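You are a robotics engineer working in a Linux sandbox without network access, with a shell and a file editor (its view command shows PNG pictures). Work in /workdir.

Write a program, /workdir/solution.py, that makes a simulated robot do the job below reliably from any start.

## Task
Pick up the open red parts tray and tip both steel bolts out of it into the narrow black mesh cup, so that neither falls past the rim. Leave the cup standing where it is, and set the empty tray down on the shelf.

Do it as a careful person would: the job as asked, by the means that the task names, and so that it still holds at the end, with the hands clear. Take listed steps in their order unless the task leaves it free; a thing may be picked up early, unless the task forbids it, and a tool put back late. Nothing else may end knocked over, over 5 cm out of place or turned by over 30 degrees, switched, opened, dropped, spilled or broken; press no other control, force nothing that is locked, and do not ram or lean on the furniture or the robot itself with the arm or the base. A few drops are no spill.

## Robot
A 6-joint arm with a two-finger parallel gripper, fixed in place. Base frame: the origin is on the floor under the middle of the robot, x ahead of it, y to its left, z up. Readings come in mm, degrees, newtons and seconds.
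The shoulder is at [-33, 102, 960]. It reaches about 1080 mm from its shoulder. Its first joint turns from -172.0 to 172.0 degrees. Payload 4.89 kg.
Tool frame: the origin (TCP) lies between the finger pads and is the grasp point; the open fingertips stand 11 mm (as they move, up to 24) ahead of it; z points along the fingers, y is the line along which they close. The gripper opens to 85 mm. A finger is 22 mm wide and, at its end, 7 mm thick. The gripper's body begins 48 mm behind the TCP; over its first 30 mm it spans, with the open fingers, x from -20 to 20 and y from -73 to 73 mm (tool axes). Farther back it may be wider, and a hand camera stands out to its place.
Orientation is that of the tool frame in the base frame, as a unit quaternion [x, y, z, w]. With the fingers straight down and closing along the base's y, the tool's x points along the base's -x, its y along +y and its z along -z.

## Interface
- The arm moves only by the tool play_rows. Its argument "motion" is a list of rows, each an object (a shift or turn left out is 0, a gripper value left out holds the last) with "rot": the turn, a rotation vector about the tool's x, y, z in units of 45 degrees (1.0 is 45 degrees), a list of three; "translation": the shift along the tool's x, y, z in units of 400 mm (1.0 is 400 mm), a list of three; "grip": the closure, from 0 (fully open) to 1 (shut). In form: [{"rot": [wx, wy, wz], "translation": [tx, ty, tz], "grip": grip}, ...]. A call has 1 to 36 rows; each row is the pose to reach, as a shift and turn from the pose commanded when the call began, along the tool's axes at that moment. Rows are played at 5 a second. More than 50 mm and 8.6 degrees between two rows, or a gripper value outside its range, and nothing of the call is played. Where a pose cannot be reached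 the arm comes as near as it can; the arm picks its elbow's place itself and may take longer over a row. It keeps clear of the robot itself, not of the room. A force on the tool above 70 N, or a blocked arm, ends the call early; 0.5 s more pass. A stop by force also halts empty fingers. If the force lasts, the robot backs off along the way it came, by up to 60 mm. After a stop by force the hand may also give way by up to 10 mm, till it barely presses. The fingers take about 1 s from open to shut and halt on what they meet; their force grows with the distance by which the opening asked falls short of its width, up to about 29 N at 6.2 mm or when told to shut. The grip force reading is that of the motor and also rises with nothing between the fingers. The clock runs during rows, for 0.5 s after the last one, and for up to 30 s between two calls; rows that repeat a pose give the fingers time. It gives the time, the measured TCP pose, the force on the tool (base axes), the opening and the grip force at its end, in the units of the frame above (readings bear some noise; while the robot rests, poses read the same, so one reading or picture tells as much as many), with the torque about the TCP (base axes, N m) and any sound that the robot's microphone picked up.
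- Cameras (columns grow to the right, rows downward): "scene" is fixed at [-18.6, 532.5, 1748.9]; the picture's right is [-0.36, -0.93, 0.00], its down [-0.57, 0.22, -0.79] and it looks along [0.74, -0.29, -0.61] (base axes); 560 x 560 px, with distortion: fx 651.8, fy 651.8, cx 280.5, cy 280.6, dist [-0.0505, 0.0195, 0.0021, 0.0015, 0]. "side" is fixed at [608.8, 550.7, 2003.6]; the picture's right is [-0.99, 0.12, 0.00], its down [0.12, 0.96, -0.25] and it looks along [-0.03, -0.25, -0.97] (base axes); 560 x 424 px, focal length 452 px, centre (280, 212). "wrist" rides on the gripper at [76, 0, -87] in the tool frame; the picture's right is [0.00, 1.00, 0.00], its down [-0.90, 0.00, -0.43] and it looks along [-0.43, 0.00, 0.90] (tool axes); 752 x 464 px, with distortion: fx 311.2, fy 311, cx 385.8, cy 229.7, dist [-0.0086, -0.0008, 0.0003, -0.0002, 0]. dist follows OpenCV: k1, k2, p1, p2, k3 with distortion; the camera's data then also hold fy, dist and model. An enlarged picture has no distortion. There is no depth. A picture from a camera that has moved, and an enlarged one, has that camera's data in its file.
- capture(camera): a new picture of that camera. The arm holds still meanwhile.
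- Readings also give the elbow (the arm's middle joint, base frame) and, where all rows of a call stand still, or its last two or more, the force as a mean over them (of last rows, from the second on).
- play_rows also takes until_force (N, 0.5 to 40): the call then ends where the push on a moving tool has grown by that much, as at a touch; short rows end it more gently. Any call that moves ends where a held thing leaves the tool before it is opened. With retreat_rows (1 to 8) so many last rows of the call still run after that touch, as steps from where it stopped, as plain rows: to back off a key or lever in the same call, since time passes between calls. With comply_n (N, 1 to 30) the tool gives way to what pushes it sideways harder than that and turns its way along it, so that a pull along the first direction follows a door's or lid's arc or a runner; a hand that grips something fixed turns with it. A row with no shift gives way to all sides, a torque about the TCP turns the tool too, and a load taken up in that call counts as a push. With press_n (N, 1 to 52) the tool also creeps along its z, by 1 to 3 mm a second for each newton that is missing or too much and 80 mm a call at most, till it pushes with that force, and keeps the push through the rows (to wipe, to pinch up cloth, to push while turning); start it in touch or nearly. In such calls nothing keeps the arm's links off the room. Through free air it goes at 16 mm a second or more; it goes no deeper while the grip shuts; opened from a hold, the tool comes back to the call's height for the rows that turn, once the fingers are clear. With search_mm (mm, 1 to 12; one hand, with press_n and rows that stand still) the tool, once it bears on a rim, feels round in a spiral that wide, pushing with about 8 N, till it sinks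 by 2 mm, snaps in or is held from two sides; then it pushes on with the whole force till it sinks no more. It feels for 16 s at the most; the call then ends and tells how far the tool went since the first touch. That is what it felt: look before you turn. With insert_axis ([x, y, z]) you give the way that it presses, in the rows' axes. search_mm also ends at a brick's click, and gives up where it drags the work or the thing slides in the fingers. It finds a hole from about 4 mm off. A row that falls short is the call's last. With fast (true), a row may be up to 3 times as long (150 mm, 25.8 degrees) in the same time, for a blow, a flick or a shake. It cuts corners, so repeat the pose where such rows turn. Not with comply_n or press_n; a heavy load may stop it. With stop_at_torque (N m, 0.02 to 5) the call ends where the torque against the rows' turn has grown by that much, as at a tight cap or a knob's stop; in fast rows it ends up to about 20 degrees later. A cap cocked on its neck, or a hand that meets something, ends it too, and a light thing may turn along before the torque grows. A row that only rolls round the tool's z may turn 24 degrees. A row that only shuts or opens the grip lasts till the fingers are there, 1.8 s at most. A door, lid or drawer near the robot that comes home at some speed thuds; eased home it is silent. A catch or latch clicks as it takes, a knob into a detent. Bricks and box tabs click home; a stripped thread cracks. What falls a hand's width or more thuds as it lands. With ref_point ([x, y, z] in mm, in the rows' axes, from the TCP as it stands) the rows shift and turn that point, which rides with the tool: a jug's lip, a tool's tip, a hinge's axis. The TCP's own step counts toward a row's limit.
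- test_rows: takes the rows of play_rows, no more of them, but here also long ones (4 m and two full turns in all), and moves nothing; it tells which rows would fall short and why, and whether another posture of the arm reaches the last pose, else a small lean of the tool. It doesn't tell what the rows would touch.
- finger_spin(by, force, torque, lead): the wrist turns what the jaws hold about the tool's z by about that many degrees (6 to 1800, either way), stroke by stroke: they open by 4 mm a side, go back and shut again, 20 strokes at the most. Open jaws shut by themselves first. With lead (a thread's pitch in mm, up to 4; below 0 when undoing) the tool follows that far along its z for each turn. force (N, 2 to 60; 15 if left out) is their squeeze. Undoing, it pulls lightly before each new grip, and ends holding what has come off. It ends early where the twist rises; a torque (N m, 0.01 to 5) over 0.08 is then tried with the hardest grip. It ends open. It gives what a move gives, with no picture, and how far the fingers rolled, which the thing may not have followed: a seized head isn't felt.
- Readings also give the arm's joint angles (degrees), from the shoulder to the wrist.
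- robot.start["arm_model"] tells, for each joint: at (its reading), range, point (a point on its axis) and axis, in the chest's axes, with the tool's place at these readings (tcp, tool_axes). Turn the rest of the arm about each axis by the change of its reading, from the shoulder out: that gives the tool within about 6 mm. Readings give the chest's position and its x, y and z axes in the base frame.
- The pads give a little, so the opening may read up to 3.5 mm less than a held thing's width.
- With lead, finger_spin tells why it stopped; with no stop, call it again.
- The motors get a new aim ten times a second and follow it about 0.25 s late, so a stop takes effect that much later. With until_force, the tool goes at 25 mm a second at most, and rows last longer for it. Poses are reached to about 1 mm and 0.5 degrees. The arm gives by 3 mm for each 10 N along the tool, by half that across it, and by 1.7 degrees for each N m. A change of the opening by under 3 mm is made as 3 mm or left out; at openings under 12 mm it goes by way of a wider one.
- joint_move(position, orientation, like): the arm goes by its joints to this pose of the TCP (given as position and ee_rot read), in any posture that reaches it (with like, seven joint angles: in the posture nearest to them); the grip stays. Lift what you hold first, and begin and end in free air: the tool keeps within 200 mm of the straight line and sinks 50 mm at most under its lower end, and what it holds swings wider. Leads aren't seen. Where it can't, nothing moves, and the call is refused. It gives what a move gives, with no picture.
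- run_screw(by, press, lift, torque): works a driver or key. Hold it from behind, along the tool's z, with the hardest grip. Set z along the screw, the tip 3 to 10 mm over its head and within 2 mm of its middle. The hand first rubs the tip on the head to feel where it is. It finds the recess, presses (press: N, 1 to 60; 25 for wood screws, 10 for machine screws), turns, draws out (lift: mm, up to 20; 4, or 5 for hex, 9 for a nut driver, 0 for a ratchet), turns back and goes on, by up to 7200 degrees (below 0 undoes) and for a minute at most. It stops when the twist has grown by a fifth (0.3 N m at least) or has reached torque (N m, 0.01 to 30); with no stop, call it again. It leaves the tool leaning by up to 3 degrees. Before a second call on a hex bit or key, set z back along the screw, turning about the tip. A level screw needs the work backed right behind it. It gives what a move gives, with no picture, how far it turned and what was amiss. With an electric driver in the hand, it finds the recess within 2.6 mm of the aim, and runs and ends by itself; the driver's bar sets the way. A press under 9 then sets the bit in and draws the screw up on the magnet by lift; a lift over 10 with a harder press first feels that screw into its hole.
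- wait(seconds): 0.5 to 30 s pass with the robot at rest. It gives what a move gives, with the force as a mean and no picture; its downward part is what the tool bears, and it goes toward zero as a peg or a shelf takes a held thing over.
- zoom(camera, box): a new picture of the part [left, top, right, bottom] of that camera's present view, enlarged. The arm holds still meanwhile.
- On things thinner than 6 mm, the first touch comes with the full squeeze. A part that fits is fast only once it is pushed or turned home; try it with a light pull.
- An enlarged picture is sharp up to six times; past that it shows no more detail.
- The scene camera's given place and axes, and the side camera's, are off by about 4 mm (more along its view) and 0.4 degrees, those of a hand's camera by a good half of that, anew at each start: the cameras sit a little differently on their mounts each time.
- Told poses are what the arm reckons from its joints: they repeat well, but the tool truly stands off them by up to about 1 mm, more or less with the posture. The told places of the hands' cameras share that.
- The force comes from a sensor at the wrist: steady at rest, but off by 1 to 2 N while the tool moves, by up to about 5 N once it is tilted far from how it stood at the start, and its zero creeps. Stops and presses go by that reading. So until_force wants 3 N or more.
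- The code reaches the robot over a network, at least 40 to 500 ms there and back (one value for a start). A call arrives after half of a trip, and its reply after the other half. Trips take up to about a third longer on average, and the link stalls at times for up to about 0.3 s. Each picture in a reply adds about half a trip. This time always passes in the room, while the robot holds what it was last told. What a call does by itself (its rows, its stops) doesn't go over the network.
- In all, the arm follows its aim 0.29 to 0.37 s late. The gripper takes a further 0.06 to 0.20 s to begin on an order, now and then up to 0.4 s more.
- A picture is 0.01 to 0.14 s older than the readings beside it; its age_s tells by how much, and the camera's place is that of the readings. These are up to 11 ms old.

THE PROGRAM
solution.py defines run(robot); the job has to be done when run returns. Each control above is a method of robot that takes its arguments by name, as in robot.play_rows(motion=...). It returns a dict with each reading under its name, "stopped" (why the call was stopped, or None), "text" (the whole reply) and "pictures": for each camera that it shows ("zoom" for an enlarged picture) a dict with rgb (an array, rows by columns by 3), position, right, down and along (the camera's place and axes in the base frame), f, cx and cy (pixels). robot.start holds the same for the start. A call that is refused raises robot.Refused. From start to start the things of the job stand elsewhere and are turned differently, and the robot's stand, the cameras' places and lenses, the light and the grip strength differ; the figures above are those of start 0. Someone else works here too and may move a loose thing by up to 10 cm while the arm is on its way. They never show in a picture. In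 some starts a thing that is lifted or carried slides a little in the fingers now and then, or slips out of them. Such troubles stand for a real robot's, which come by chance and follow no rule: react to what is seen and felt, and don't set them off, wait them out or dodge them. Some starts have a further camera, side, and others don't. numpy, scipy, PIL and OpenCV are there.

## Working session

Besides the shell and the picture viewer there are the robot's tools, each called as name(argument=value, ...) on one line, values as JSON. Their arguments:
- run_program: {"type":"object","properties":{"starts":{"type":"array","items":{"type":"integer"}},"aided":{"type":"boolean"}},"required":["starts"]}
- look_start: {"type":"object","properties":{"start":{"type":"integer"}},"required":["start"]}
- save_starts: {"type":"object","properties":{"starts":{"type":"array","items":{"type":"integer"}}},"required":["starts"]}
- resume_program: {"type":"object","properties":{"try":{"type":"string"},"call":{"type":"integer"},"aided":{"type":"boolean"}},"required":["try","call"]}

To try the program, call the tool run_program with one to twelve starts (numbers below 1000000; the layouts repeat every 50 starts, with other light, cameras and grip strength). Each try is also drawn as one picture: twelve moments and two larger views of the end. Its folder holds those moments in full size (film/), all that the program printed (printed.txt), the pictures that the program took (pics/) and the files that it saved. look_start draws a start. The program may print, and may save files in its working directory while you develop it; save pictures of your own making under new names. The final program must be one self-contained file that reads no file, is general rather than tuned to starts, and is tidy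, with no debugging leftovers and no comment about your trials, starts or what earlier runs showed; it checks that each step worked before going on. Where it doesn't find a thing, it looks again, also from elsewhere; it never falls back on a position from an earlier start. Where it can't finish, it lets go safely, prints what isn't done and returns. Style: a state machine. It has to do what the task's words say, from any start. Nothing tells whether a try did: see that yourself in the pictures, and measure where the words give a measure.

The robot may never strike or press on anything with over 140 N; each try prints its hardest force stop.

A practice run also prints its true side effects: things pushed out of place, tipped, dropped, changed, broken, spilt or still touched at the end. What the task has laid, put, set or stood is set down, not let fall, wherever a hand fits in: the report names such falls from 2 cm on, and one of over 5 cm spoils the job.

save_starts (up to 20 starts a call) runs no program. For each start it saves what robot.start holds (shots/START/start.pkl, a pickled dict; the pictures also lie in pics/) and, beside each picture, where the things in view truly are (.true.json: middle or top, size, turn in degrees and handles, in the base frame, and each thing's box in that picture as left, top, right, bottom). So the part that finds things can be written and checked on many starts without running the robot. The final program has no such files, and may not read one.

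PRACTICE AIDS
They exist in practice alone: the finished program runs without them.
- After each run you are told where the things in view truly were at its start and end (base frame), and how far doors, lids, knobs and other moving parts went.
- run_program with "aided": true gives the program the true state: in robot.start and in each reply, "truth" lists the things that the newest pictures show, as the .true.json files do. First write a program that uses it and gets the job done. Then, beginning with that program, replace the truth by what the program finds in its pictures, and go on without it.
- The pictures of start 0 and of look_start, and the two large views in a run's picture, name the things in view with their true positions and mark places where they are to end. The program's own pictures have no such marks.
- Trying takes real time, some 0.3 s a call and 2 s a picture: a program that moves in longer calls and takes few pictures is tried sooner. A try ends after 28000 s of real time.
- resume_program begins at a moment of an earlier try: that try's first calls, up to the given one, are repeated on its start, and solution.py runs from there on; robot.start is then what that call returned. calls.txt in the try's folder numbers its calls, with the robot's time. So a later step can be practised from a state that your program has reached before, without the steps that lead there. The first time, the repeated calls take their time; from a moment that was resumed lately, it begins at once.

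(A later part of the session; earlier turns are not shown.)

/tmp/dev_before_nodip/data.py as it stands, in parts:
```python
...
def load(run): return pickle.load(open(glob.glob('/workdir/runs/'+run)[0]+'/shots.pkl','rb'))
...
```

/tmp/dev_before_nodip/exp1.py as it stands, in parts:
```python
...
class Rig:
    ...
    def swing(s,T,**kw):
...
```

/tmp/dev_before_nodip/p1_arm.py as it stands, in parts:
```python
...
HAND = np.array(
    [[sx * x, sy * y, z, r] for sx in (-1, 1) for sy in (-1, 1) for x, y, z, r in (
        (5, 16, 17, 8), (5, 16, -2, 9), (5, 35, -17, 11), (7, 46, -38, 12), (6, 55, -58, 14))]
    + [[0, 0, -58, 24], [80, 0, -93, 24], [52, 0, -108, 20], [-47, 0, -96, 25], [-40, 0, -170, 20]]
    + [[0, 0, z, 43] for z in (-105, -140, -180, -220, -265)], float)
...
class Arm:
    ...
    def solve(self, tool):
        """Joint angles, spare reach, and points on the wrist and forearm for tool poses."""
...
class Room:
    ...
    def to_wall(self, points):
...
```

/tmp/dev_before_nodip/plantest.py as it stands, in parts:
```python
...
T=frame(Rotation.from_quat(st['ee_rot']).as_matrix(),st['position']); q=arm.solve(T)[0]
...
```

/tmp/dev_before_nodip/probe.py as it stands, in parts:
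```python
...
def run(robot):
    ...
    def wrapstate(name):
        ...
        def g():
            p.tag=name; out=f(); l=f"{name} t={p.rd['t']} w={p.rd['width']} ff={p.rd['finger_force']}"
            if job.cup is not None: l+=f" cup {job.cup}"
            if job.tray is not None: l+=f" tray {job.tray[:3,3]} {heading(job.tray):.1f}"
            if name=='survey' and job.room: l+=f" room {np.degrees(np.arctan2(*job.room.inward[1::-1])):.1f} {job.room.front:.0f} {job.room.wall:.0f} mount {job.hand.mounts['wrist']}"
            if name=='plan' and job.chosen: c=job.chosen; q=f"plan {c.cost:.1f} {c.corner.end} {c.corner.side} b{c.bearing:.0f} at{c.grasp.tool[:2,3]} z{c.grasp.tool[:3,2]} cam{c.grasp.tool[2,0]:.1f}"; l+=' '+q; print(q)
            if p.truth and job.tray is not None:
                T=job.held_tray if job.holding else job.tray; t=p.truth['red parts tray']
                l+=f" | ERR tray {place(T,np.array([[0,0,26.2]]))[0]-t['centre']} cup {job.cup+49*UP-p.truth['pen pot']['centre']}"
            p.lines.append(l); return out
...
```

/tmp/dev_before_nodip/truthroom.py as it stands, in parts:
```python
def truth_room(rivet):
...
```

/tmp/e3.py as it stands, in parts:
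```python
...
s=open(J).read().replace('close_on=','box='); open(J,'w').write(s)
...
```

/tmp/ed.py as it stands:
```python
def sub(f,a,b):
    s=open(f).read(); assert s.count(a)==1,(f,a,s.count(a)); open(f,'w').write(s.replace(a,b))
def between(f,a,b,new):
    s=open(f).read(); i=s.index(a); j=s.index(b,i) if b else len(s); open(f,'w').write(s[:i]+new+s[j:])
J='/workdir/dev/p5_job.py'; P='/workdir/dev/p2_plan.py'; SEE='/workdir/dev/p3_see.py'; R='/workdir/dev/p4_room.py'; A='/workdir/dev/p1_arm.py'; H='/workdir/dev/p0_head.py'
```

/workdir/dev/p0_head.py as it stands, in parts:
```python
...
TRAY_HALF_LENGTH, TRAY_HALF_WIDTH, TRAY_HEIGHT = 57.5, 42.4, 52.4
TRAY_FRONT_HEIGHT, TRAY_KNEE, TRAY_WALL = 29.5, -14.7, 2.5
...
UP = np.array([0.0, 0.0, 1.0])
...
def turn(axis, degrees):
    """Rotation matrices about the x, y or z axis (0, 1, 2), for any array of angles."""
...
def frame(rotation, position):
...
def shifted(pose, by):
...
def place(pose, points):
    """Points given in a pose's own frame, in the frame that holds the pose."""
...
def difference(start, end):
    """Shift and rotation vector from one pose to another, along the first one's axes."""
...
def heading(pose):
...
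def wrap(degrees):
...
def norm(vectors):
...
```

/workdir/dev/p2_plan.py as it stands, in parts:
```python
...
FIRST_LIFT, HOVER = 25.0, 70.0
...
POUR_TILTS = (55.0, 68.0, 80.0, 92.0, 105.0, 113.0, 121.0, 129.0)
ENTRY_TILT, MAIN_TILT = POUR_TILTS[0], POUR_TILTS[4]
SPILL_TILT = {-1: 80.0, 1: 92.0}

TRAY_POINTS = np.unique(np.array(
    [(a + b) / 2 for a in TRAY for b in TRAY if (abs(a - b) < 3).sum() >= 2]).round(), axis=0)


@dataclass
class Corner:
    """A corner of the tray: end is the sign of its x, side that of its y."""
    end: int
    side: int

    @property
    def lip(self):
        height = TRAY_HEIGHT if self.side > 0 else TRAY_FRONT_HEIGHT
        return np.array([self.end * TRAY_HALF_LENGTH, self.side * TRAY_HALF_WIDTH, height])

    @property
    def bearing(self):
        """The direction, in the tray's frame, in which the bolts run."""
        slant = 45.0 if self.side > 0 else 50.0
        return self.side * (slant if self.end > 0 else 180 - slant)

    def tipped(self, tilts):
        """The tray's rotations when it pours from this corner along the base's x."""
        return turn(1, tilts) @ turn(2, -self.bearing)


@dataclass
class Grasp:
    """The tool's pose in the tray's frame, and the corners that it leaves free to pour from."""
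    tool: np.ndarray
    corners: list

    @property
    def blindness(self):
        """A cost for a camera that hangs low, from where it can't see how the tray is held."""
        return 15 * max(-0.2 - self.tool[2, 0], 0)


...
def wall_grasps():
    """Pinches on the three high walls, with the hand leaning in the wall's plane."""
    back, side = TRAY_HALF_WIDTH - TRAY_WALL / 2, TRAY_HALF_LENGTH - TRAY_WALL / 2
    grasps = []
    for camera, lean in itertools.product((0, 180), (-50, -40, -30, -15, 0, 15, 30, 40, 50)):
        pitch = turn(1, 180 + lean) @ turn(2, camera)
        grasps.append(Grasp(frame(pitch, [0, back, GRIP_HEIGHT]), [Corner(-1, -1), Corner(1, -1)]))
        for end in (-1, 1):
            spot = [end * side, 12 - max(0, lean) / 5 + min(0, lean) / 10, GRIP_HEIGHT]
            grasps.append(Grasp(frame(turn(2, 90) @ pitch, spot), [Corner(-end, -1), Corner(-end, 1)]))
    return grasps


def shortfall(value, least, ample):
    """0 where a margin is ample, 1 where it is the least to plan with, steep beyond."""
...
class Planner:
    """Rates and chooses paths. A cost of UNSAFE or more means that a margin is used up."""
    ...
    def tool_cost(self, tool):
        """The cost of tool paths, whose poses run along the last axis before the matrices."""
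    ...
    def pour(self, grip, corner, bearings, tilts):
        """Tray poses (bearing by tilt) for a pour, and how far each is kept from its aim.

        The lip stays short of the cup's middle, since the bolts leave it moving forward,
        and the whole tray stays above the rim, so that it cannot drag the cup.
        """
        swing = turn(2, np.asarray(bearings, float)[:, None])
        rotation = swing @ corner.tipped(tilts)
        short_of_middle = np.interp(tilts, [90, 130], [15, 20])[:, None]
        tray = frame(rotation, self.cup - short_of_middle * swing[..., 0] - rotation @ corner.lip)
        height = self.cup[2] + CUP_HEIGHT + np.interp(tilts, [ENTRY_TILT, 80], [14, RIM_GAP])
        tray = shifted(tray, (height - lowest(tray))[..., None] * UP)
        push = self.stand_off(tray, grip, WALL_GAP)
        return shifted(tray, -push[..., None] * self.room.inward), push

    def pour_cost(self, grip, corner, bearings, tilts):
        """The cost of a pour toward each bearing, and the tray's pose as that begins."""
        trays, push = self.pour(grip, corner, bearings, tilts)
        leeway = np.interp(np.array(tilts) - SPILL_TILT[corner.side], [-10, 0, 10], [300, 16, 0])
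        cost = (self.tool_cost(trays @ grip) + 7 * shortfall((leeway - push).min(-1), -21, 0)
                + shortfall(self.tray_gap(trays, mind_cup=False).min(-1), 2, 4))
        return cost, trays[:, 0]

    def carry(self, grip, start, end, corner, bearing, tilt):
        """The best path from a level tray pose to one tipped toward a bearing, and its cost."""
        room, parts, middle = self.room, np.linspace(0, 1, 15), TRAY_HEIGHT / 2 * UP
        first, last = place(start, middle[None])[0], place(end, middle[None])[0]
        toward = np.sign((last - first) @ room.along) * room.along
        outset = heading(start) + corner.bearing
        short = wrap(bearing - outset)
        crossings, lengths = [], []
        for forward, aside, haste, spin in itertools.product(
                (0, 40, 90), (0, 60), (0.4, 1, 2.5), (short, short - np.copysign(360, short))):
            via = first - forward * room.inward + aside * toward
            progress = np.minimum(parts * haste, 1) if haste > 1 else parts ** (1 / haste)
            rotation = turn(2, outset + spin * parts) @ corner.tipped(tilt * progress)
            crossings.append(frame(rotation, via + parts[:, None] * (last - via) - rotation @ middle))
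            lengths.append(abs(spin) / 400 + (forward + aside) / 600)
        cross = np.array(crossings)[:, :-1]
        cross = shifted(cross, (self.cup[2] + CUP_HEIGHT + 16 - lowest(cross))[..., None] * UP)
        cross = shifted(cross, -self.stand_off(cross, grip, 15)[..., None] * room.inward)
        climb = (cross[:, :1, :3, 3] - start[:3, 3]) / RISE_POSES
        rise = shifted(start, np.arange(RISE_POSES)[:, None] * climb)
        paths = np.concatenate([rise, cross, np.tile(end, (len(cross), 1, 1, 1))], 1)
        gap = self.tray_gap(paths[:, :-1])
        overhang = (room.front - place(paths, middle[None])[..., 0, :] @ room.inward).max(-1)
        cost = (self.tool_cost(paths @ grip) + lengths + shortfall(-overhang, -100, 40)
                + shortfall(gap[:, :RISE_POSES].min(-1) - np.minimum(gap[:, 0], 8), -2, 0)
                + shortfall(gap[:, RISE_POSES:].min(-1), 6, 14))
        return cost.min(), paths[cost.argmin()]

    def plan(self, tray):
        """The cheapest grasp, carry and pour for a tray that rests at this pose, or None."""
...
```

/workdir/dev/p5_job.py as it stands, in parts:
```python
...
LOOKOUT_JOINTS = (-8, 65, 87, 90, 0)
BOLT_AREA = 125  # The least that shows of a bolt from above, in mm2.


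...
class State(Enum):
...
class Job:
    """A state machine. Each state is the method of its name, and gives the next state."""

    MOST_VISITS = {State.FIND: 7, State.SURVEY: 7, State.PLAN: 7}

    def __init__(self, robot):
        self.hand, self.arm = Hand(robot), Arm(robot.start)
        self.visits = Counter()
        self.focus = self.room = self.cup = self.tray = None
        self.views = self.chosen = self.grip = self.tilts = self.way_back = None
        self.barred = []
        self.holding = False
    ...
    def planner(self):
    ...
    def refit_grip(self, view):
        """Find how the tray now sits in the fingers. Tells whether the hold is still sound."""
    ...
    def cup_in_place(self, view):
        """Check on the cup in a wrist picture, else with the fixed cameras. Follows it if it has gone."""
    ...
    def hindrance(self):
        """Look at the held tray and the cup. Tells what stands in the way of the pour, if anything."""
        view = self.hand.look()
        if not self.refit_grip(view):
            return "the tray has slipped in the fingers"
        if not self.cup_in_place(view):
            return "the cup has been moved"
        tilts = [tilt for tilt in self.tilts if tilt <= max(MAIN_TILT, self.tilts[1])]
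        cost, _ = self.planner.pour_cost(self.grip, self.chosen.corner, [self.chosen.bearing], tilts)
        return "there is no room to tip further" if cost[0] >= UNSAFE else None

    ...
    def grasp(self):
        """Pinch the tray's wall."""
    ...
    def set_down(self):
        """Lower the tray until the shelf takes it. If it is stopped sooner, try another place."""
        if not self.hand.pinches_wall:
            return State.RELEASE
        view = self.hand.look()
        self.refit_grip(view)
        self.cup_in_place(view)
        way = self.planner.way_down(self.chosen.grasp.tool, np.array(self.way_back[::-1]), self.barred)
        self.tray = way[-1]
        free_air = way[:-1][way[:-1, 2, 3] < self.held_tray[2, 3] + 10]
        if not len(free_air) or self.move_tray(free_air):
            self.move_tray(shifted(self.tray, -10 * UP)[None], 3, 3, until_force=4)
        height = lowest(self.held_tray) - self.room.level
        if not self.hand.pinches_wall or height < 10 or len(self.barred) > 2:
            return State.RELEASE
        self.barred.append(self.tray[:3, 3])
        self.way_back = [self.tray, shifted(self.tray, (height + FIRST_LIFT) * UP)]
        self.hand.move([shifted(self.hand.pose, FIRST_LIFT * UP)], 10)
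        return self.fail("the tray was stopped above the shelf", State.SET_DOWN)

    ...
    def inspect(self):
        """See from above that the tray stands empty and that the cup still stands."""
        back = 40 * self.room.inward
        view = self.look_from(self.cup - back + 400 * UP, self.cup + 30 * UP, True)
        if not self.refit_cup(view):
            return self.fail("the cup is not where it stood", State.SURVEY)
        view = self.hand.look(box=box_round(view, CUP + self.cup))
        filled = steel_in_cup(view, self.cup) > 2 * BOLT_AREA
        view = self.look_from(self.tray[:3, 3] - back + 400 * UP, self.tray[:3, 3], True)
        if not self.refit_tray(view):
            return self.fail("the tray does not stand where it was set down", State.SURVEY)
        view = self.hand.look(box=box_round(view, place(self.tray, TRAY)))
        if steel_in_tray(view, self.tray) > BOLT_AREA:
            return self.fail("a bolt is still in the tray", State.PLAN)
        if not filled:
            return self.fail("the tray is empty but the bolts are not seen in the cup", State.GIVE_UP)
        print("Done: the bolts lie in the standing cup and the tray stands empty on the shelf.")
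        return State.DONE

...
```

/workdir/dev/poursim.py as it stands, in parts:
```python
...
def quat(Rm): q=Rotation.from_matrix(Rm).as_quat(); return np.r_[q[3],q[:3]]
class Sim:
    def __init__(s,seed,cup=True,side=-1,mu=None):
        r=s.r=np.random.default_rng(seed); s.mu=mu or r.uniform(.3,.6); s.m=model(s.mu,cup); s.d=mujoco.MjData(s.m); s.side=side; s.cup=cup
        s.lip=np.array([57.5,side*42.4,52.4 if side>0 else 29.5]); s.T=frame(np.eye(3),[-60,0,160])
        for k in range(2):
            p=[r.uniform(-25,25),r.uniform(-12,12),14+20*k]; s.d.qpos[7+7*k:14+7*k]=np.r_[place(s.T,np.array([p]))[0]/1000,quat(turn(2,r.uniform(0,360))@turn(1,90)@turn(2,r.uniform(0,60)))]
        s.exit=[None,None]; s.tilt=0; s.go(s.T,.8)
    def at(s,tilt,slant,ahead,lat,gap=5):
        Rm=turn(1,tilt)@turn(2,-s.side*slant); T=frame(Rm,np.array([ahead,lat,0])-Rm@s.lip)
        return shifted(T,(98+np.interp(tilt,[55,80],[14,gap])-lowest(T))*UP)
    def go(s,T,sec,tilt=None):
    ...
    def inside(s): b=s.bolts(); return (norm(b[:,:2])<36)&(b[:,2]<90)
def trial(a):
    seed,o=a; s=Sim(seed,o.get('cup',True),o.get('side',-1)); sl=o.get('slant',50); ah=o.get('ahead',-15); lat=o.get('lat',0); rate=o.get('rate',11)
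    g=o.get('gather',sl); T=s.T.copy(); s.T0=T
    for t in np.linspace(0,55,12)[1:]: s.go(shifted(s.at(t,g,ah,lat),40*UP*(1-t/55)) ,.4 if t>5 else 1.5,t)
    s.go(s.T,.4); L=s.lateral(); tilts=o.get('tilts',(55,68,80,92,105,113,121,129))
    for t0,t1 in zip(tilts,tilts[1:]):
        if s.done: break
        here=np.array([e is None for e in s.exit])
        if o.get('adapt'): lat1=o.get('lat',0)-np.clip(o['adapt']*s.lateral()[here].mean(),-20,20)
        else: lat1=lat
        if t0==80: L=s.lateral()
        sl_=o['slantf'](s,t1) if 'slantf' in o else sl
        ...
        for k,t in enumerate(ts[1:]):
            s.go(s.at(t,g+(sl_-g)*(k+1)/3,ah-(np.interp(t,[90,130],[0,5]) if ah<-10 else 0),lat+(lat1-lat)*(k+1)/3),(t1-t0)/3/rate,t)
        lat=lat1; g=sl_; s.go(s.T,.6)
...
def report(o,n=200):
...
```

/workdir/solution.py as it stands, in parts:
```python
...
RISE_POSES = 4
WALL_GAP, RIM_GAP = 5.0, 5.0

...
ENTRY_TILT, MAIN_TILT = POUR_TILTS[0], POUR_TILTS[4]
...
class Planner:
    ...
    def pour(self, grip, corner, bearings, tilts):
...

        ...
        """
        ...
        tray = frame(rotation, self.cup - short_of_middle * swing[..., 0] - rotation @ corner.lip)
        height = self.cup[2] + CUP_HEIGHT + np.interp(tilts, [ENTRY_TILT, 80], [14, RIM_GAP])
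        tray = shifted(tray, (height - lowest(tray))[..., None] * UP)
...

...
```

```bash
cd /workdir; cp -r dev /tmp/dev_before_slant; cat > /tmp/e1.py <<'E'
exec(open('/tmp/ed.py').read())
between(P,'@dataclass\nclass Corner:','@dataclass\nclass Grasp:','''@dataclass
class Corner:
    """A corner to pour from: end is the sign of its x, side that of its y.

    The bolts are gathered along the corner's diagonal. They are then poured at the slant,
    an angle from the tray's length.
    """
    end: int
    side: int
    slant: float

    @property
    def lip(self):
        height = TRAY_HEIGHT if self.side > 0 else TRAY_FRONT_HEIGHT
        return np.array([self.end * TRAY_HALF_LENGTH, self.side * TRAY_HALF_WIDTH, height])

    @property
    def throw(self):
        """How far ahead of the lip, and to its left, the bolts come down. They favour the lower wall."""
        ahead, even_slant = (19.0, 42.0) if self.side > 0 else (24.0, 25.0)
        return np.array([ahead, 0.47 * self.end * self.side * (self.slant - even_slant), 0])

    def downhill(self, tilts):
        """The direction, in the tray's frame, in which the bolts run at these tilts."""
        slant = np.interp(tilts, POUR_TILTS[:2], [45, self.slant])
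        return self.side * (slant if self.end > 0 else 180 - slant)

    def tipped(self, tilts):
        """The tray's rotations when it pours from this corner along the base's x."""
        return turn(1, tilts) @ turn(2, -self.downhill(tilts))


''')
sub(P,'''SPILL_TILT = {-1: 80.0, 1: 92.0}
''','''SPILL_TILT = {-1: 80.0, 1: 92.0}

# The slants to pour at: the usual one, and one that makes the tray narrow beside a wall.
SLANTS = {-1: (42.0, 27.0), 1: (45.0, 62.0)}
''')
sub(P,'''    back, side = TRAY_HALF''','''    def corners(ends, sides):
        return [Corner(end, side, slant) for end in ends for side in sides for slant in SLANTS[side]]

    back, side = TRAY_HALF''')
sub(P,'[Corner(-1, -1), Corner(1, -1)]','corners([-1, 1], [-1])')
sub(P,'[Corner(-end, -1), Corner(-end, 1)]','corners([-end], [-1, 1])')
sub(P,'''        The lip stays short of the cup's middle, since the bolts leave it moving forward,
        and the whole tray stays above the rim, so that it cannot drag the cup.
''','''        The lip is set so that the bolts come down in the cup's middle. The whole tray
        stays above the rim, so that it cannot drag the cup.
''')
sub(P,'''        short_of_middle = np.interp(tilts, [90, 130], [15, 20])[:, None]
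        tray = frame(rotation, self.cup - short_of_middle * swing[..., 0] - rotation @ corner.lip)
''','''        tray = frame(rotation, self.cup - swing @ corner.throw - rotation @ corner.lip)
''')
sub(P,'7 * shortfall((leeway - push).min(-1), -21, 0)','20 * shortfall((leeway - push).min(-1), -30, 0)')
sub(P,'heading(start) + corner.bearing','heading(start) + corner.downhill(0)')
sub(J,'''BOLT_AREA = 125  # The least that shows of a bolt from above, in mm2.
''','''
# Seen from above, in mm2: the least that shows of a bolt, and more than one bolt can show.
SOME_BOLT, TWO_BOLTS = 125, 470
''')
sub(J,'> 2 * BOLT_AREA','> TWO_BOLTS'); sub(J,'> BOLT_AREA','> SOME_BOLT')
sub(J,'"the tray is empty but the bolts are not seen in the cup"','"the tray is empty but two bolts are not seen in the cup"')
sub(J,'State.SURVEY: 7, State.PLAN: 7','State.SURVEY: 12, State.PLAN: 12')
sub(J,'''        self.refit_grip(view)
        self.cup_in_place(view)
''','''        doubt = 10 if self.refit_grip(view) else 10 + FIRST_LIFT
        self.cup_in_place(view)
''')
sub(J,'height < 10 or','height < doubt or')
sub('/workdir/dev/probe.py','{c.corner.side} b','{c.corner.side} s{c.corner.slant:.0f} push{job.planner.pour(job.grip,c.corner,[c.bearing],[92.,105,121])[1][0]} b')
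E
python3 /tmp/e1.py; ./build.sh probe; cat dev/planrand.py dev/plantest.py dev/truthroom.py; cat dev/data.py | head -30
```

```text
import sys
src=open('/workdir/dev/plantest.py').read().split("if __name__")[0]; exec(src)
def layouts(seed,N):
    rng=np.random.default_rng(seed); rooms={}
    while N:
        key=(rng.choice([-50,0,50]),rng.choice([0,50,100]))
        riv=np.array([602,607,0])+key[0]*a+key[1]*n
        if key not in rooms: rooms[key]=truth_room(riv)
        room=rooms[key]; o=(riv@a)*a+room.front*n+918*UP
        ta,ts,yaw=rng.uniform(70,290),rng.uniform(50,210),rng.uniform(-180,180); ca,cs=rng.uniform(200,560),min(rng.uniform(45,235),220)
        tray=frame(turn(2,yaw),o+ta*a+ts*n); cup=o+ca*a+cs*n; pts=place(tray,TRAY_POINTS)
        if norm(cup[:2])>1015 or norm(tray[:2,3])>980 or norm(cup-tray[:3,3])<130 or ca<ta+80 or to_cup(pts,cup).min()<15: continue
        if room.to_wall(pts).min()<2 or room.to_wall(pts).max()>260 or room.to_clutter(pts).min()<4 or room.to_clutter(cup[None]+10*UP)[0]<45: continue
        N-=1; yield (key,round(ta),round(ts),round(wrap(yaw+45)),round(ca),round(cs)),room,tray,cup
if __name__=='__main__':
  cs=[];kinds={}
  for d,room,tray,cup in layouts(int(sys.argv[1]),int(sys.argv[2])):
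    t0=time.time(); p=Planner(arm,room,cup).plan(tray); cs.append(p.cost if p else 100)
    if p: k=('B' if abs(p.grasp.tool[0,3])<50 else 'E',p.corner.side,'dn' if p.grasp.blindness>2 else ''); kinds[k]=kinds.get(k,0)+1
    if not p or p.cost>5: print([int(x) for x in d[0]],d[1:],desc(p),round(time.time()-t0,1))
  print(np.percentile(cs,[25,50,75,90]).round(1),np.mean(np.array(cs)>=100),kinds)
import sys, pickle, time, json
exec(''.join(open(f'/workdir/dev/{n}.py').read() for n in ('p0_head','p1_arm','p2_plan','truthroom')))
st=pickle.load(open('/workdir/shots/0/start.pkl','rb')); arm=Arm(st)
T=frame(Rotation.from_quat(st['ee_rot']).as_matrix(),st['position']); q=arm.solve(T)[0]
0 and print(q, st['joint angles'], np.round(difference(T,arm.pose(q)),3), arm.upper,arm.fore,arm.offset,arm.wrist,arm.hand)
rng=np.random.default_rng(0); qq=rng.uniform([-90,-20,10,-60,20,-170],[90,60,120,260,160,170],(50,6)); 0 and print(abs(arm.solve(arm.pose(qq))[0]-qq).max(1).round(2))
n=np.array([1,1,0])/2**.5; a=np.cross(n,UP)
def desc(p):
    if p is None: return 'NONE'
    g=p.grasp.tool; return f'cost {p.cost:.2f} grip {g[:2,3].round()} lean {np.degrees(np.arccos(-g[2,2])):.0f} cam {'up' if g[2,0]>0.01 else 'dn' if g[2,0]<-0.01 else '--'} corner {p.corner.end,p.corner.side} bearing {wrap(p.bearing-225):.0f} '
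if __name__=='__main__':
  riv={0:(50,50),1:(0,0),2:(0,0),4:(50,50),5:(-50,0),6:(50,50),8:(50,100),12:(0,100),16:(0,100),18:(0,0),19:(50,50),11:(0,0)}
  for i,(da,ds) in riv.items():
    th={t['name']:t for t in json.load(open(f'/workdir/shots/{i}/pics/000_scene.true.json'))['things']}
    room=truth_room(np.array([602,607,0])+da*a+ds*n)
    t=th['red parts tray']; tray=frame(turn(2,t['yaw']),[*t['centre'][:2],918]); cup=np.array([*th['pen pot']['centre'][:2],918.])
    t0=time.time(); p=Planner(arm,room,cup).plan(wall_grasps(),tray)
    print(i,desc(p),f'cup-wall {room.to_wall(cup):.0f}',round(time.time()-t0,1))

def truth_room(rivet):
    n=np.array([1,1,0])/2**.5; a=np.cross(n,UP); rivet=np.array(rivet,float)
    wall=rivet@n+45; room=Room(918.,n,wall-260,wall,rivet+250*a)
    C=(room.cells()-rivet*[1,1,0]-918*UP)@room.axes.T
    occ=np.zeros(room.shape,bool)
    for c,s in (((0,0),(250,50,200)),((-82,-68),(110,75,46)),((-39,-165),(154,96,34)),((-202,-150),(120,120,64)),((440,-33),(173,40,16)),((753,-105),(80,40,66)),((-420,-90),(230,200,130))):
        occ|=(abs(C[...,0]-c[0])<s[0]/2)&(abs(C[...,1]-c[1])<s[1]/2)&(C[...,2]<s[2])
    room.fill(occ); return room
import pickle,glob,time,sys,types
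np.set_printoptions(suppress=True,linewidth=200,precision=1)
def pose_of(r): return frame(Rotation.from_quat(r['ee_rot']).as_matrix(), r['position'])
def load(run): return pickle.load(open(glob.glob('/workdir/runs/'+run)[0]+'/shots.pkl','rb'))
def view_of(shot,mounts):
    tag,cam,r=shot; v=View('wrist' if cam=='zoom' else cam,r['pictures'][cam],mounts); T=pose_of(r)
    for part in gripper_parts(r['width']) if cam in('wrist','zoom') else (): v.hide(place(T,part),5)
    return v
def fake(S):
    job=Job(types.SimpleNamespace(start=S[0][2])); return job
def resurvey(S,k=0):
    job=fake(S); V=[view_of(s,job.hand.mounts) for s in S if s[0]=='survey'][6*k:6*k+6]
    ok=job.locate(V,918+np.arange(-32,33,8)); job.room=find_shelf(V[::-1],np.array([job.tray[:3,3],job.cup]))
    occ=find_clutter(V,job.room,[place(job.tray,TRAY),CUP+job.cup]); job.room.fill(occ); return job,V,occ,ok
def heightmap(job,occ,text):
    room=job.room; H=np.where(occ.any(-1),occ.shape[2]-occ[...,::-1].argmax(-1),0)*6
    im=cv2.applyColorMap(np.uint8(np.clip(H.T[::-1]/260*255,0,255)),cv2.COLORMAP_TURBO); im=cv2.resize(im,None,fx=3,fy=3,interpolation=0)
    for c in (place(job.tray,TRAY),CUP+job.cup):
        u=((c@room.axes.T-room.corner)/6*3)[:,:2]; u[:,1]=im.shape[0]-u[:,1]; cv2.polylines(im,[cv2.convexHull(u.astype(np.int32))],True,(255,255,255))
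    cv2.putText(im,text,(560,180),0,.5,(255,255,255)); return cv2.resize(im,(699,192))
def shown(v):
    im=np.uint8(np.clip(v.rgb[...,::-1]-4,0,255)).copy(); im[...,0]=np.where(v.clear>0,im[...,0],im[...,0]//2+60); return im
def grid(ims,nc,out='/tmp/t.png'):
    ims=list(ims)
    while len(ims)%nc: ims.append(ims[0]*0)
    cv2.imwrite(out,np.vstack([np.hstack(ims[k:k+nc]) for k in range(0,len(ims),nc)]))
```

```bash
cd /workdir; python3 - <<'E'
exec(open('/tmp/ed.py').read())
sub('/workdir/dev/plantest.py',"corner {p.corner.end,p.corner.side} bearing","corner {p.corner.end,p.corner.side,p.corner.slant} bearing")
sub('/workdir/dev/plantest.py',"plan(wall_grasps(),tray)","plan(tray)")
sub('/workdir/dev/plantest.py',"round(time.time()-t0,1))","round(time.time()-t0,1),Planner(arm,room,cup).pour(p.grasp.tool,p.corner,[p.bearing],POUR_TILTS)[1][0].round())")
E
python3 dev/plantest.py
```

```text
0 cost 13.30 grip [ 0. 41.] lean 50 cam up corner (-1, -1, 27.0) bearing 5  cup-wall 40 1.2 [215.  90.  40.  19.  17.  15.  13.  10.]
1 cost 0.45 grip [56.  9.] lean 30 cam up corner (-1, 1, 45.0) bearing 45  cup-wall 210 1.7 [0. 0. 0. 0. 0. 0. 0. 0.]
2 cost 0.01 grip [56.  7.] lean 50 cam up corner (-1, 1, 45.0) bearing -85  cup-wall 186 1.2 [0. 0. 0. 0. 0. 0. 0. 0.]
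4 cost 0.41 grip [ 0. 41.] lean 50 cam up corner (-1, -1, 27.0) bearing -85  cup-wall 157 1.3 [33. 54.  0.  0.  0.  0.  0.  0.]
5 cost 0.15 grip [56.  9.] lean 30 cam up corner (-1, 1, 62.0) bearing 75  cup-wall 191 0.9 [0. 0. 0. 0. 0. 0. 0. 0.]
6 cost 1.09 grip [-56.   2.] lean 50 cam up corner (1, -1, 27.0) bearing -85  cup-wall 57 1.1 [94.  9.  7.  5.  2.  1.  0.  0.]
8 cost 0.48 grip [56.  7.] lean 50 cam up corner (-1, 1, 45.0) bearing -95  cup-wall 122 1.3 [57. 23.  0.  0.  0.  0.  0.  0.]
12 cost 13.47 grip [ 0. 41.] lean 50 cam up corner (-1, -1, 27.0) bearing 5  cup-wall 40 1.1 [224. 111.  39.  19.  16.  14.  12.   9.]
16 cost 2.36 grip [ 0. 41.] lean 50 cam up corner (1, -1, 27.0) bearing 35  cup-wall 141 0.9 [ 0. 17.  0.  0.  0.  0.  0.  0.]
18 cost 0.00 grip [56.  7.] lean 50 cam up corner (-1, 1, 45.0) bearing -85  cup-wall 123 1.2 [0. 0. 0. 0. 0. 0. 0. 0.]
19 cost 0.24 grip [56.  7.] lean 50 cam up corner (-1, 1, 45.0) bearing -105  cup-wall 137 0.8 [0. 0. 0. 0. 0. 0. 0. 0.]
11 cost 2.43 grip [ 0. 41.] lean 50 cam up corner (-1, -1, 27.0) bearing 5  cup-wall 56 0.8 [220.  76.  24.   3.   1.   0.   0.   0.]
```

```bash
cd /workdir; cat > /tmp/p1.py <<'E'
import sys
exec(open('/workdir/dev/plantest.py').read().split("if __name__")[0])
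np.set_printoptions(suppress=True,precision=1,linewidth=200)
i,da,ds=12,0,100
th={t['name']:t for t in json.load(open(f'/workdir/shots/{i}/pics/000_scene.true.json'))['things']}
room=truth_room(np.array([602,607,0])+da*a+ds*n); cup=np.array([*th['pen pot']['centre'][:2],918.]); P=Planner(arm,room,cup); print(cup,norm(cup[:2]))
B=np.arange(0,360,5.); out=[]
for g in wall_grasps():
    for c in g.corners:
        cost,_=P.pour_cost(g.tool,c,B,POUR_TILTS[:-1]); tr,push=P.pour(g.tool,c,B,POUR_TILTS[:-1]); tc=P.tool_cost(tr@g.tool)
        for k in range(len(B)): out.append((cost[k],tc[k],g,c,B[k],push[k],tr[k]))
out.sort(key=lambda o:o[0])
def show(o):
    cost,tc,g,c,b,push,tr=o; t=tr@g.tool; _,reach,links=arm.solve(t)
    print(f'{cost:.1f} tool {tc:.1f} at',g.tool[:2,3],'z',g.tool[:3,2],f'cam {g.tool[2,0]:.1f}',(c.end,c.side,c.slant),wrap(b-225),push.round(),'reach',reach.round()[3:],'handwall',(room.to_wall(place(t,HAND[:,:3]))-HAND[:,3]).min(-1).round()[3:],'link',(room.to_wall(links).min(-1)-50).round()[3:])
for o in out[:8]: show(o)
print()
for o in [o for o in out if abs(wrap(o[4]-225))>45][:12]: show(o)
E
python3 /tmp/p1.py
```

```text
[879. 478. 918.] 1000.5623418858017
10.9 tool 0.7 at [-56.2   2. ] z [-0.  -0.8 -0.6] cam -0.8 (1, -1, 27.0) -80.0 [71. 31. 26. 21. 17. 15. 12.] reach [118. 120. 117. 110.] handwall [20. 21. 21. 21.] link [207. 202. 198. 190.]
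12.2 tool 0.2 at [ 0.  41.1] z [ 0.8  0.  -0.6] cam 0.8 (1, -1, 27.0) -5.0 [130.  81.  39.  19.  16.  14.  12.] reach [ 89. 136. 158. 171.] handwall [37. 50. 58. 65.] link [194. 235. 253. 266.]
12.3 tool 0.2 at [ 0.  41.1] z [-0.8  0.  -0.6] cam 0.8 (-1, -1, 27.0) 5.0 [224. 111.  39.  19.  16.  14.  12.] reach [ 72. 123. 144. 152.] handwall [37. 50. 58. 65.] link [202. 245. 263. 274.]
12.7 tool 0.7 at [56.2  2. ] z [-0.  -0.8 -0.6] cam 0.8 (-1, -1, 27.0) 5.0 [128.  65.  39.  19.  16.  14.  12.] reach [109. 139. 151. 155.] handwall [33. 54. 65. 75.] link [196. 225. 237. 242.]
12.7 tool 0.7 at [56.2  2. ] z [-0.  -0.8 -0.6] cam -0.8 (-1, -1, 27.0) 5.0 [126.  69.  39.  19.  16.  14.  12.] reach [109. 139. 151. 155.] handwall [33. 54. 65. 75.] link [196. 225. 237. 242.]
13.8 tool 0.4 at [-56.2   2. ] z [-0.  -0.8 -0.6] cam -0.8 (1, -1, 27.0) -75.0 [76. 35. 30. 25. 18. 15. 11.] reach [127. 133. 131. 125.] handwall [23. 24. 25. 25.] link [220. 217. 213. 206.]
14.2 tool 0.9 at [-56.2   2. ] z [-0.  -0.8 -0.6] cam 0.8 (1, -1, 27.0) -75.0 [76. 35. 30. 25. 18. 15. 11.] reach [127. 133. 131. 125.] handwall [23. 24. 25. 25.] link [220. 217. 213. 206.]
14.3 tool 0.3 at [56.2  2. ] z [-0.  -0.8 -0.6] cam 0.8 (-1, -1, 42.0) -5.0 [144.  67.  41.  22.  17.  15.  13.] reach [ 95. 133. 151. 161.] handwall [40. 56. 67. 76.] link [186. 220. 236. 247.]

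10.9 tool 0.7 at [-56.2   2. ] z [-0.  -0.8 -0.6] cam -0.8 (1, -1, 27.0) -80.0 [71. 31. 26. 21. 17. 15. 12.] reach [118. 120. 117. 110.] handwall [20. 21. 21. 21.] link [207. 202. 198. 190.]
13.8 tool 0.4 at [-56.2   2. ] z [-0.  -0.8 -0.6] cam -0.8 (1, -1, 27.0) -75.0 [76. 35. 30. 25. 18. 15. 11.] reach [127. 133. 131. 125.] handwall [23. 24. 25. 25.] link [220. 217. 213. 206.]
14.2 tool 0.9 at [-56.2   2. ] z [-0.  -0.8 -0.6] cam 0.8 (1, -1, 27.0) -75.0 [76. 35. 30. 25. 18. 15. 11.] reach [127. 133. 131. 125.] handwall [23. 24. 25. 25.] link [220. 217. 213. 206.]
16.3 tool 2.1 at [-56.2   7. ] z [ 0.   0.8 -0.6] cam -0.8 (1, 1, 62.0) -70.0 [258. 139.  85.  38.  25.  21.  17.] reach [23. 47. 62. 70.] handwall [64. 66. 66. 66.] link [112. 116. 120. 120.]
16.3 tool 2.1 at [-56.2   7. ] z [ 0.   0.8 -0.6] cam 0.8 (1, 1, 62.0) -70.0 [258. 139.  85.  38.  25.  21.  17.] reach [23. 47. 62. 70.] handwall [69. 66. 66. 66.] link [112. 116. 120. 120.]
17.1 tool 0.4 at [-56.2   2. ] z [-0.  -0.8 -0.6] cam 0.8 (1, -1, 27.0) -70.0 [81. 41. 34. 27. 19. 14.  9.] reach [136. 143. 142. 137.] handwall [26. 28. 28. 29.] link [231. 230. 227. 220.]
17.1 tool 0.4 at [-56.2   2. ] z [-0.  -0.8 -0.6] cam -0.8 (1, -1, 27.0) -70.0 [81. 41. 34. 27. 19. 14.  9.] reach [136. 143. 142. 137.] handwall [26. 28. 28. 29.] link [231. 230. 227. 220.]
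17.8 tool 1.1 at [56.2  2. ] z [-0.  -0.8 -0.6] cam 0.8 (-1, -1, 27.0) 70.0 [81. 41. 34. 27. 19. 14.  9.] reach [95. 75. 53. 23.] handwall [26. 28. 28. 29.] link [239. 237. 230. 216.]
17.8 tool 1.1 at [56.2  2. ] z [-0.  -0.8 -0.6] cam -0.8 (-1, -1, 27.0) 70.0 [81. 41. 34. 27. 19. 14.  9.] reach [95. 75. 53. 23.] handwall [26. 28. 28. 29.] link [239. 237. 230. 216.]
18.4 tool 1.2 at [-56.2   7. ] z [ 0.   0.8 -0.6] cam -0.8 (1, 1, 62.0) -65.0 [252. 133.  74.  36.  28.  23.  17.] reach [33. 64. 76. 79.] handwall [60. 70. 72. 71.] link [120. 132. 135. 133.]
18.6 tool 1.4 at [-56.2   7. ] z [ 0.   0.8 -0.6] cam 0.8 (1, 1, 62.0) -65.0 [252. 133.  74.  36.  28.  23.  17.] reach [33. 64. 76. 79.] handwall [70. 72. 72. 71.] link [120. 132. 135. 133.]
20.3 tool 0.6 at [-56.2   2. ] z [-0.  -0.8 -0.6] cam 0.8 (1, -1, 27.0) -65.0 [86. 46. 39. 30. 20. 14.  8.] reach [141. 151. 151. 146.] handwall [29. 31. 32. 32.] link [241. 241. 238. 232.]
```

```bash
cd /workdir; cat > /tmp/p2.py <<'E'
import sys; sys.path.insert(0,'/workdir/dev')
import poursim
from multiprocessing import Pool
exec(open('/workdir/dev/plantest.py').read().split("if __name__")[0])
np.set_printoptions(suppress=True,precision=1,linewidth=200)
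room=truth_room(np.array([602,607,0])+100*n); cup=np.array([879,478,918.]); cup=cup+(room.to_wall(cup)-40)*n; P=Planner(arm,room,cup)
def tr(a):
    seed,c,stages=a; s=poursim.Sim(seed,True); err=np.r_[s.r.normal(0,1.5,2),s.r.normal(0,1)]
    T0=shifted(stages[0][0]-frame(np.zeros((3,3)),cup)+np.diag([0,0,0,1.]),err)
    # move the level tray and its bolts to the start of the path
    def pose(t): return shifted(frame(T0[:3,:3]@c.tipped(55.).T@c.tipped(t),T0[:3,3]),40*UP*(1-t/55))
    M=pose(0.)@np.linalg.inv(s.T)
    for k in range(3):
        q=s.d.qpos[7*k:7*k+7]; q[:3]=place(M,q[None,:3]*1000)[0]/1000; q[3:]=poursim.quat(M[:3,:3]@Rotation.from_quat(np.roll(q[3:],-1)).as_matrix())
    s.T=pose(0.); s.d.qvel[:]=0
    for t in np.linspace(0,55,12)[1:]: s.go(pose(t),.4,t)
    s.go(s.T,.4)
    for st,t0,t1 in zip(stages,POUR_TILTS,POUR_TILTS[1:]):
        if s.done: break
        for T0_,T1,t in zip(st,st[1:],np.linspace(t0,t1,6)[1:]):
            d=difference(T0_,T1); s.go(shifted(T1,err-cup),.2*max(norm(d[:3])/6,norm(d[3:])/2.6,1),t)
        s.go(s.T,.6)
    s.go(s.T,.6); ex=np.array([e if e is not None else [np.nan]*3 for e in s.exit])
    return np.r_[s.inside().all(),ex.ravel()]
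def rate(P,grip,c,b,N=240):
    stages=[P.pour(grip,c,[b],np.linspace(t0,t1,6))[0][0] for t0,t1 in zip(POUR_TILTS,POUR_TILTS[1:])]
    with Pool(2) as p: X=np.array(p.map(tr,[(k,c,stages) for k in range(N)]))
    e=X[:,1:].reshape(-1,3); e[:,:2]=e[:,:2]@turn(2,b)[:2,:2]
    print((c.end,c.side,c.slant),wrap(b-225),'cost',P.pour_cost(grip,c,[b],POUR_TILTS[:-1])[0],P.pour(grip,c,[b],POUR_TILTS)[1][0].round(),f'ok {X[:,0].mean():.3f}',np.nanmean(e,0),np.nanstd(e,0),flush=True)
G=wall_grasps()
def grasp(at,z,cam): return min(G,key=lambda g:norm(g.tool[:2,3]-at)+20*norm(g.tool[:3,2]-z)+abs(g.tool[2,0]-cam)).tool
if __name__=='__main__':
    E1=grasp([-56,2],[0,-.8,-.6],.8); B1=grasp([0,41],[.8,0,-.6],.8); E2=grasp([-56,7],[0,.8,-.6],.8)
    rate(P,E1,Corner(1,-1,27.),225-80); rate(P,E1,Corner(1,-1,27.),225-75); rate(P,E1,Corner(1,-1,20.),225-85)
    for sl in (27.,42.,58.): rate(P,B1,Corner(1,-1,sl),225)
    rate(P,E2,Corner(1,1,62.),225-70)
    rate(Planner(arm,room,cup-0*n),B1,Corner(1,-1,58.),225+10)
E
OMP_NUM_THREADS=1 timeout 575 python3 /tmp/p2.py
```

```text
(1, -1, 27.0) -80 cost [169.7] [71. 31. 26. 22. 17. 15. 12. 10.] ok 0.921 [  6.4  14.9 103.9] [8.7 9.4 9.2]
(1, -1, 27.0) -75 cost [14.6] [77. 36. 30. 25. 19. 15. 11.  8.] ok 0.871 [  8.4  16.6 103.8] [ 8.9 10.5  9. ]
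(1, -1, 20.0) -85 cost [312.6] [69. 14. 11.  9.  6.  5.  4.  3.] ok 0.954 [  4.5   7.5 104.1] [ 8.6 10.1  8.6]
(1, -1, 27.0) 0 cost [15.2] [119.  78.  42.  18.  17.  15.  13.  10.] ok 0.854 [ 18.9  -1.1 104.9] [ 9.8 10.4  8.5]
(1, -1, 42.0) 0 cost [15.6] [121.  69.  42.  18.  17.  15.  13.  10.] ok 0.883 [ 17.2  -0.8 105. ] [9.2 9.3 9.3]
(1, -1, 58.0) 0 cost [14.4] [122.  65.  41.  18.  17.  15.  13.  10.] ok 0.921 [ 15.2  -0.3 104.1] [7.5 9.2 9.3]
(1, 1, 62.0) -70 cost [16.7] [258. 140.  86.  38.  26.  21.  17.  13.] ok 0.708 [ 10.2  20.6 109.7] [ 8.8 12.3  7.8]
(1, -1, 58.0) 10 cost [130.8] [104.  57.  40.  25.  18.  17.  15.  12.] ok 0.838 [ 17.8  -3.9 103.9] [ 9.  10.6  8.9]
```

```bash
cd /workdir; python3 - <<'E'
exec(open('/tmp/ed.py').read())
f='/workdir/dev/poursim.py'
sub(f,"np.interp(tilt,[55,80],[14,gap])","np.interp(tilt,[55,80,92,105],s.gaps)")
sub(f,"s.exit=[None,None];","s.gaps=[14,5,5,5]; s.exit=[None,None];")
sub(f,"    g=o.get('gather',sl);","    s.gaps=o.get('gaps',s.gaps); ah+=s.r.normal(0,1.5); g=o.get('gather',sl);")
sub(f,"ah-(np.interp(t,[90,130],[0,5]) if ah<-10 else 0)","ah-(np.interp(t,[92,105,113,121,129],[0,1,3,5,8]) if o.get('wall') else 0)")
E
cat > /tmp/s1.py <<'E'
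import sys; sys.path.insert(0,'/workdir/dev')
from poursim import *
lo=[14,5,4,1]
for o in (dict(slant=50,ahead=-5.5,lat=0,wall=1),dict(slant=50,ahead=-7.5,lat=12,wall=1,gaps=lo),dict(slant=58,gather=45,ahead=-7.5,lat=16,wall=1,gaps=lo),dict(slant=58,ahead=-7.5,lat=17,wall=1,gaps=lo),dict(slant=66,gather=45,ahead=-7.5,lat=20,wall=1,gaps=lo),
  dict(slant=50,ahead=-17,lat=0),dict(slant=42,ahead=-25,lat=8,gaps=lo),dict(slant=50,ahead=-24,lat=12,gaps=lo),dict(slant=58,gather=45,ahead=-23,lat=16,gaps=lo),dict(side=1,slant=45,ahead=-19,lat=-1,gaps=lo)):
    report(o,600)
E
OMP_NUM_THREADS=1 python3 /tmp/s1.py
```

```text
{'slant': 50, 'ahead': -5.5, 'lat': 0, 'wall': 1} ok 0.828 stuck 34 fwd [ 2  8 16 24 45] lat [-35 -20 -10  -2   3] tilt [ 87  92 105 113 123]
{'slant': 50, 'ahead': -7.5, 'lat': 12, 'wall': 1, 'gaps': [14, 5, 4, 1]} ok 0.932 stuck 22 fwd [ 2  7 12 20 29] lat [-22  -9   0   9  15] tilt [ 87  92 105 113 121]
{'slant': 58, 'gather': 45, 'ahead': -7.5, 'lat': 16, 'wall': 1, 'gaps': [14, 5, 4, 1]} ok 0.952 stuck 17 fwd [ 2  6 11 19 29] lat [-20  -8   0  11  15] tilt [ 87  92 105 113 121]
{'slant': 58, 'ahead': -7.5, 'lat': 17, 'wall': 1, 'gaps': [14, 5, 4, 1]} ok 0.930 stuck 27 fwd [ 2  6 11 18 28] lat [-22  -8   1  11  17] tilt [ 86  92 104 113 121]
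Still running in the background as job /tmp/bash_jobs.1000/2b35168a06d0 (pid 18140).
```

```bash
cat /tmp/bash_jobs.1000/2b35168a06d0/stdout
```

```text
{'slant': 50, 'ahead': -5.5, 'lat': 0, 'wall': 1} ok 0.828 stuck 34 fwd [ 2  8 16 24 45] lat [-35 -20 -10  -2   3] tilt [ 87  92 105 113 123]
{'slant': 50, 'ahead': -7.5, 'lat': 12, 'wall': 1, 'gaps': [14, 5, 4, 1]} ok 0.932 stuck 22 fwd [ 2  7 12 20 29] lat [-22  -9   0   9  15] tilt [ 87  92 105 113 121]
{'slant': 58, 'gather': 45, 'ahead': -7.5, 'lat': 16, 'wall': 1, 'gaps': [14, 5, 4, 1]} ok 0.952 stuck 17 fwd [ 2  6 11 19 29] lat [-20  -8   0  11  15] tilt [ 87  92 105 113 121]
{'slant': 58, 'ahead': -7.5, 'lat': 17, 'wall': 1, 'gaps': [14, 5, 4, 1]} ok 0.930 stuck 27 fwd [ 2  6 11 18 28] lat [-22  -8   1  11  17] tilt [ 86  92 104 113 121]
{'slant': 66, 'gather': 45, 'ahead': -7.5, 'lat': 20, 'wall': 1, 'gaps': [14, 5, 4, 1]} ok 0.935 stuck 24 fwd [ 2  6 10 18 28] lat [-25  -8   0  12  17] tilt [ 86  92 104 113 121]
{'slant': 50, 'ahead': -17, 'lat': 0} ok 0.923 stuck 21 fwd [-8  0  7 14 25] lat [-30 -21 -10  -2   3] tilt [ 87  92 105 113 121]
{'slant': 42, 'ahead': -25, 'lat': 8, 'gaps': [14, 5, 4, 1]} ok 0.990 stuck 2 fwd [-14  -7  -1   6  14] lat [-18 -10   1   9  14] tilt [ 88  92 105 113 121]
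{'slant': 50, 'ahead': -24, 'lat': 12, 'gaps': [14, 5, 4, 1]} ok 0.992 stuck 4 fwd [-14  -8  -2   5  13] lat [-18  -9   1  10  15] tilt [ 86  92 105 113 121]
{'slant': 58, 'gather': 45, 'ahead': -23, 'lat': 16, 'gaps': [14, 5, 4, 1]} ok 0.988 stuck 3 fwd [-13  -7  -2   5  13] lat [-21  -8   1  11  17] tilt [ 87  92 105 113 121]
{'side': 1, 'slant': 45, 'ahead': -19, 'lat': -1, 'gaps': [14, 5, 4, 1]} ok 0.998 stuck 0 fwd [-10  -7  -2   6  13] lat [-16  -6  -1   8  15] tilt [ 92 101 111 119 121]
```

```bash
cd /workdir; cat > /tmp/e1.py <<'E'
exec(open('/tmp/ed.py').read())
between(P,'@dataclass\nclass Corner:','@dataclass\nclass Grasp:','''@dataclass
class Corner:
    """A corner to pour from: end is the sign of its x, side that of its y."""
    end: int
    side: int

    @property
    def lip(self):
        height = TRAY_HEIGHT if self.side > 0 else TRAY_FRONT_HEIGHT
        return np.array([self.end * TRAY_HALF_LENGTH, self.side * TRAY_HALF_WIDTH, height])

    @property
    def throw(self):
        """How far ahead of the lip, and to its left, the bolts come down as they leave it."""
        return np.array([19.0, 0, 0] if self.side > 0 else [23.0, -15 * self.end, 0])

    def downhill(self, tilts):
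        """The direction, in the tray's frame, in which the bolts run at these tilts.

        They are gathered straight into the corner. From a front corner they then leave more
        by the low wall, where they pick up less speed.
        """
        slant = np.interp(tilts, POUR_TILTS[:2], [45, 45 if self.side > 0 else 56])
        return self.side * (slant if self.end > 0 else 180 - slant)

    def tipped(self, tilts):
        """The tray's rotations when it pours from this corner along the base's x."""
        return turn(1, tilts) @ turn(2, -self.downhill(tilts))


''')
between(P,'\n# The slants to pour at','\nTRAY_POINTS','')
between(P,'    def corners(ends','    back, side = TRAY_HALF','')
sub(P,'corners([-1, 1], [-1])','[Corner(-1, -1), Corner(1, -1)]')
sub(P,'corners([-end], [-1, 1])','[Corner(-end, -1), Corner(-end, 1)]')
sub(P,'WALL_GAP, RIM_GAP = 5.0, 5.0','WALL_GAP = 3.5')
sub(P,'np.interp(tilts, [ENTRY_TILT, 80], [14, RIM_GAP])','np.interp(tilts, *RIM_GAPS)')
sub(P,'''SPILL_TILT = {-1: 80.0, 1: 92.0}
''','''SPILL_TILT = {-1: 80.0, 1: 92.0}

# Tilts, and how far the tray's lowest point stays above the rim at each. Past upright,
# that point is the lip, which hangs over the open mouth.
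RIM_GAPS = (ENTRY_TILT, 80, 92, 105), (14, 5, 4, 2)
''')
sub('/workdir/dev/probe.py',' s{c.corner.slant:.0f}','')
sub('/workdir/dev/plantest.py',",p.corner.slant","")
E
python3 /tmp/e1.py; ./build.sh probe; grep -n "RIM_GAP\|WALL_GAP\|mind_cup" solution.py; python3 dev/plantest.py;  python3 dev/planrand.py 1 150 | tail -22
```

```text
229:WALL_GAP = 3.5
239:RIM_GAPS = (ENTRY_TILT, 80, 92, 105), (14, 5, 4, 2)
390:    def tray_gap(self, tray, mind_cup=True):
393:        return (np.minimum(gap, to_cup(points, self.cup)) if mind_cup else gap).min(-1)
416:        height = self.cup[2] + CUP_HEIGHT + np.interp(tilts, *RIM_GAPS)
418:        push = self.stand_off(tray, grip, WALL_GAP)
426:                + shortfall(self.tray_gap(trays, mind_cup=False).min(-1), 2, 4))
0 cost 10.12 grip [56.  2.] lean 50 cam up corner (-1, -1) bearing -5  cup-wall 40 0.9 [103.  60.  36.  19.  15.  14.  12.   9.]
1 cost 0.44 grip [56.  9.] lean 30 cam up corner (-1, 1) bearing 45  cup-wall 210 0.9 [0. 0. 0. 0. 0. 0. 0. 0.]
2 cost 0.01 grip [56.  7.] lean 50 cam up corner (-1, 1) bearing -85  cup-wall 186 0.7 [0. 0. 0. 0. 0. 0. 0. 0.]
4 cost 0.82 grip [ 0. 41.] lean 50 cam up corner (-1, -1) bearing -115  cup-wall 157 0.7 [7. 0. 0. 0. 0. 0. 0. 0.]
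5 cost 0.15 grip [56. 10.] lean 15 cam up corner (-1, 1) bearing 75  cup-wall 191 0.4 [0. 0. 0. 0. 0. 0. 0. 0.]
6 cost 1.42 grip [56.  2.] lean 50 cam up corner (-1, -1) bearing -5  cup-wall 57 0.6 [133.  83.  19.   2.   0.   0.   0.   0.]
8 cost 0.48 grip [56.  7.] lean 50 cam up corner (-1, 1) bearing -95  cup-wall 122 0.6 [59. 25.  0.  0.  0.  0.  0.  0.]
12 cost 9.69 grip [56.  2.] lean 50 cam up corner (-1, -1) bearing -5  cup-wall 40 0.5 [142.  78.  35.  18.  15.  13.  11.   8.]
16 cost 3.27 grip [-56.   4.] lean 40 cam up corner (1, -1) bearing -85  cup-wall 141 0.3 [0. 0. 0. 0. 0. 0. 0. 0.]
18 cost 0.00 grip [56.  7.] lean 50 cam up corner (-1, 1) bearing -85  cup-wall 123 0.6 [0. 0. 0. 0. 0. 0. 0. 0.]
19 cost 0.29 grip [56.  7.] lean 50 cam up corner (-1, 1) bearing -105  cup-wall 137 0.4 [0. 0. 0. 0. 0. 0. 0. 0.]
11 cost 3.82 grip [ 0. 41.] lean 50 cam up corner (-1, -1) bearing -85  cup-wall 56 0.4 [35. 14. 13. 12. 10. 10.  9.  8.]
[-50, 100] (214, 197, -7, 350, 115) NONE 0.0
[-50, 0] (163, 98, -38, 285, 220) cost 52.11 grip [56.  4.] lean 40 cam up corner (-1, -1) bearing -15  0.4
[50, 50] (244, 189, -26, 535, 101) cost 7.40 grip [56.  8.] lean 40 cam dn corner (-1, 1) bearing -95  0.2
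[0, 100] (236, 159, -25, 508, 110) cost 7.42 grip [56.  8.] lean 40 cam dn corner (-1, 1) bearing -85  0.1
[0.4 0.7 1.2 1.8] 0.006666666666666667 {('E', 1, ''): 59, ('E', -1, ''): 62, ('B', -1, ''): 26, ('E', 1, 'dn'): 2}
```

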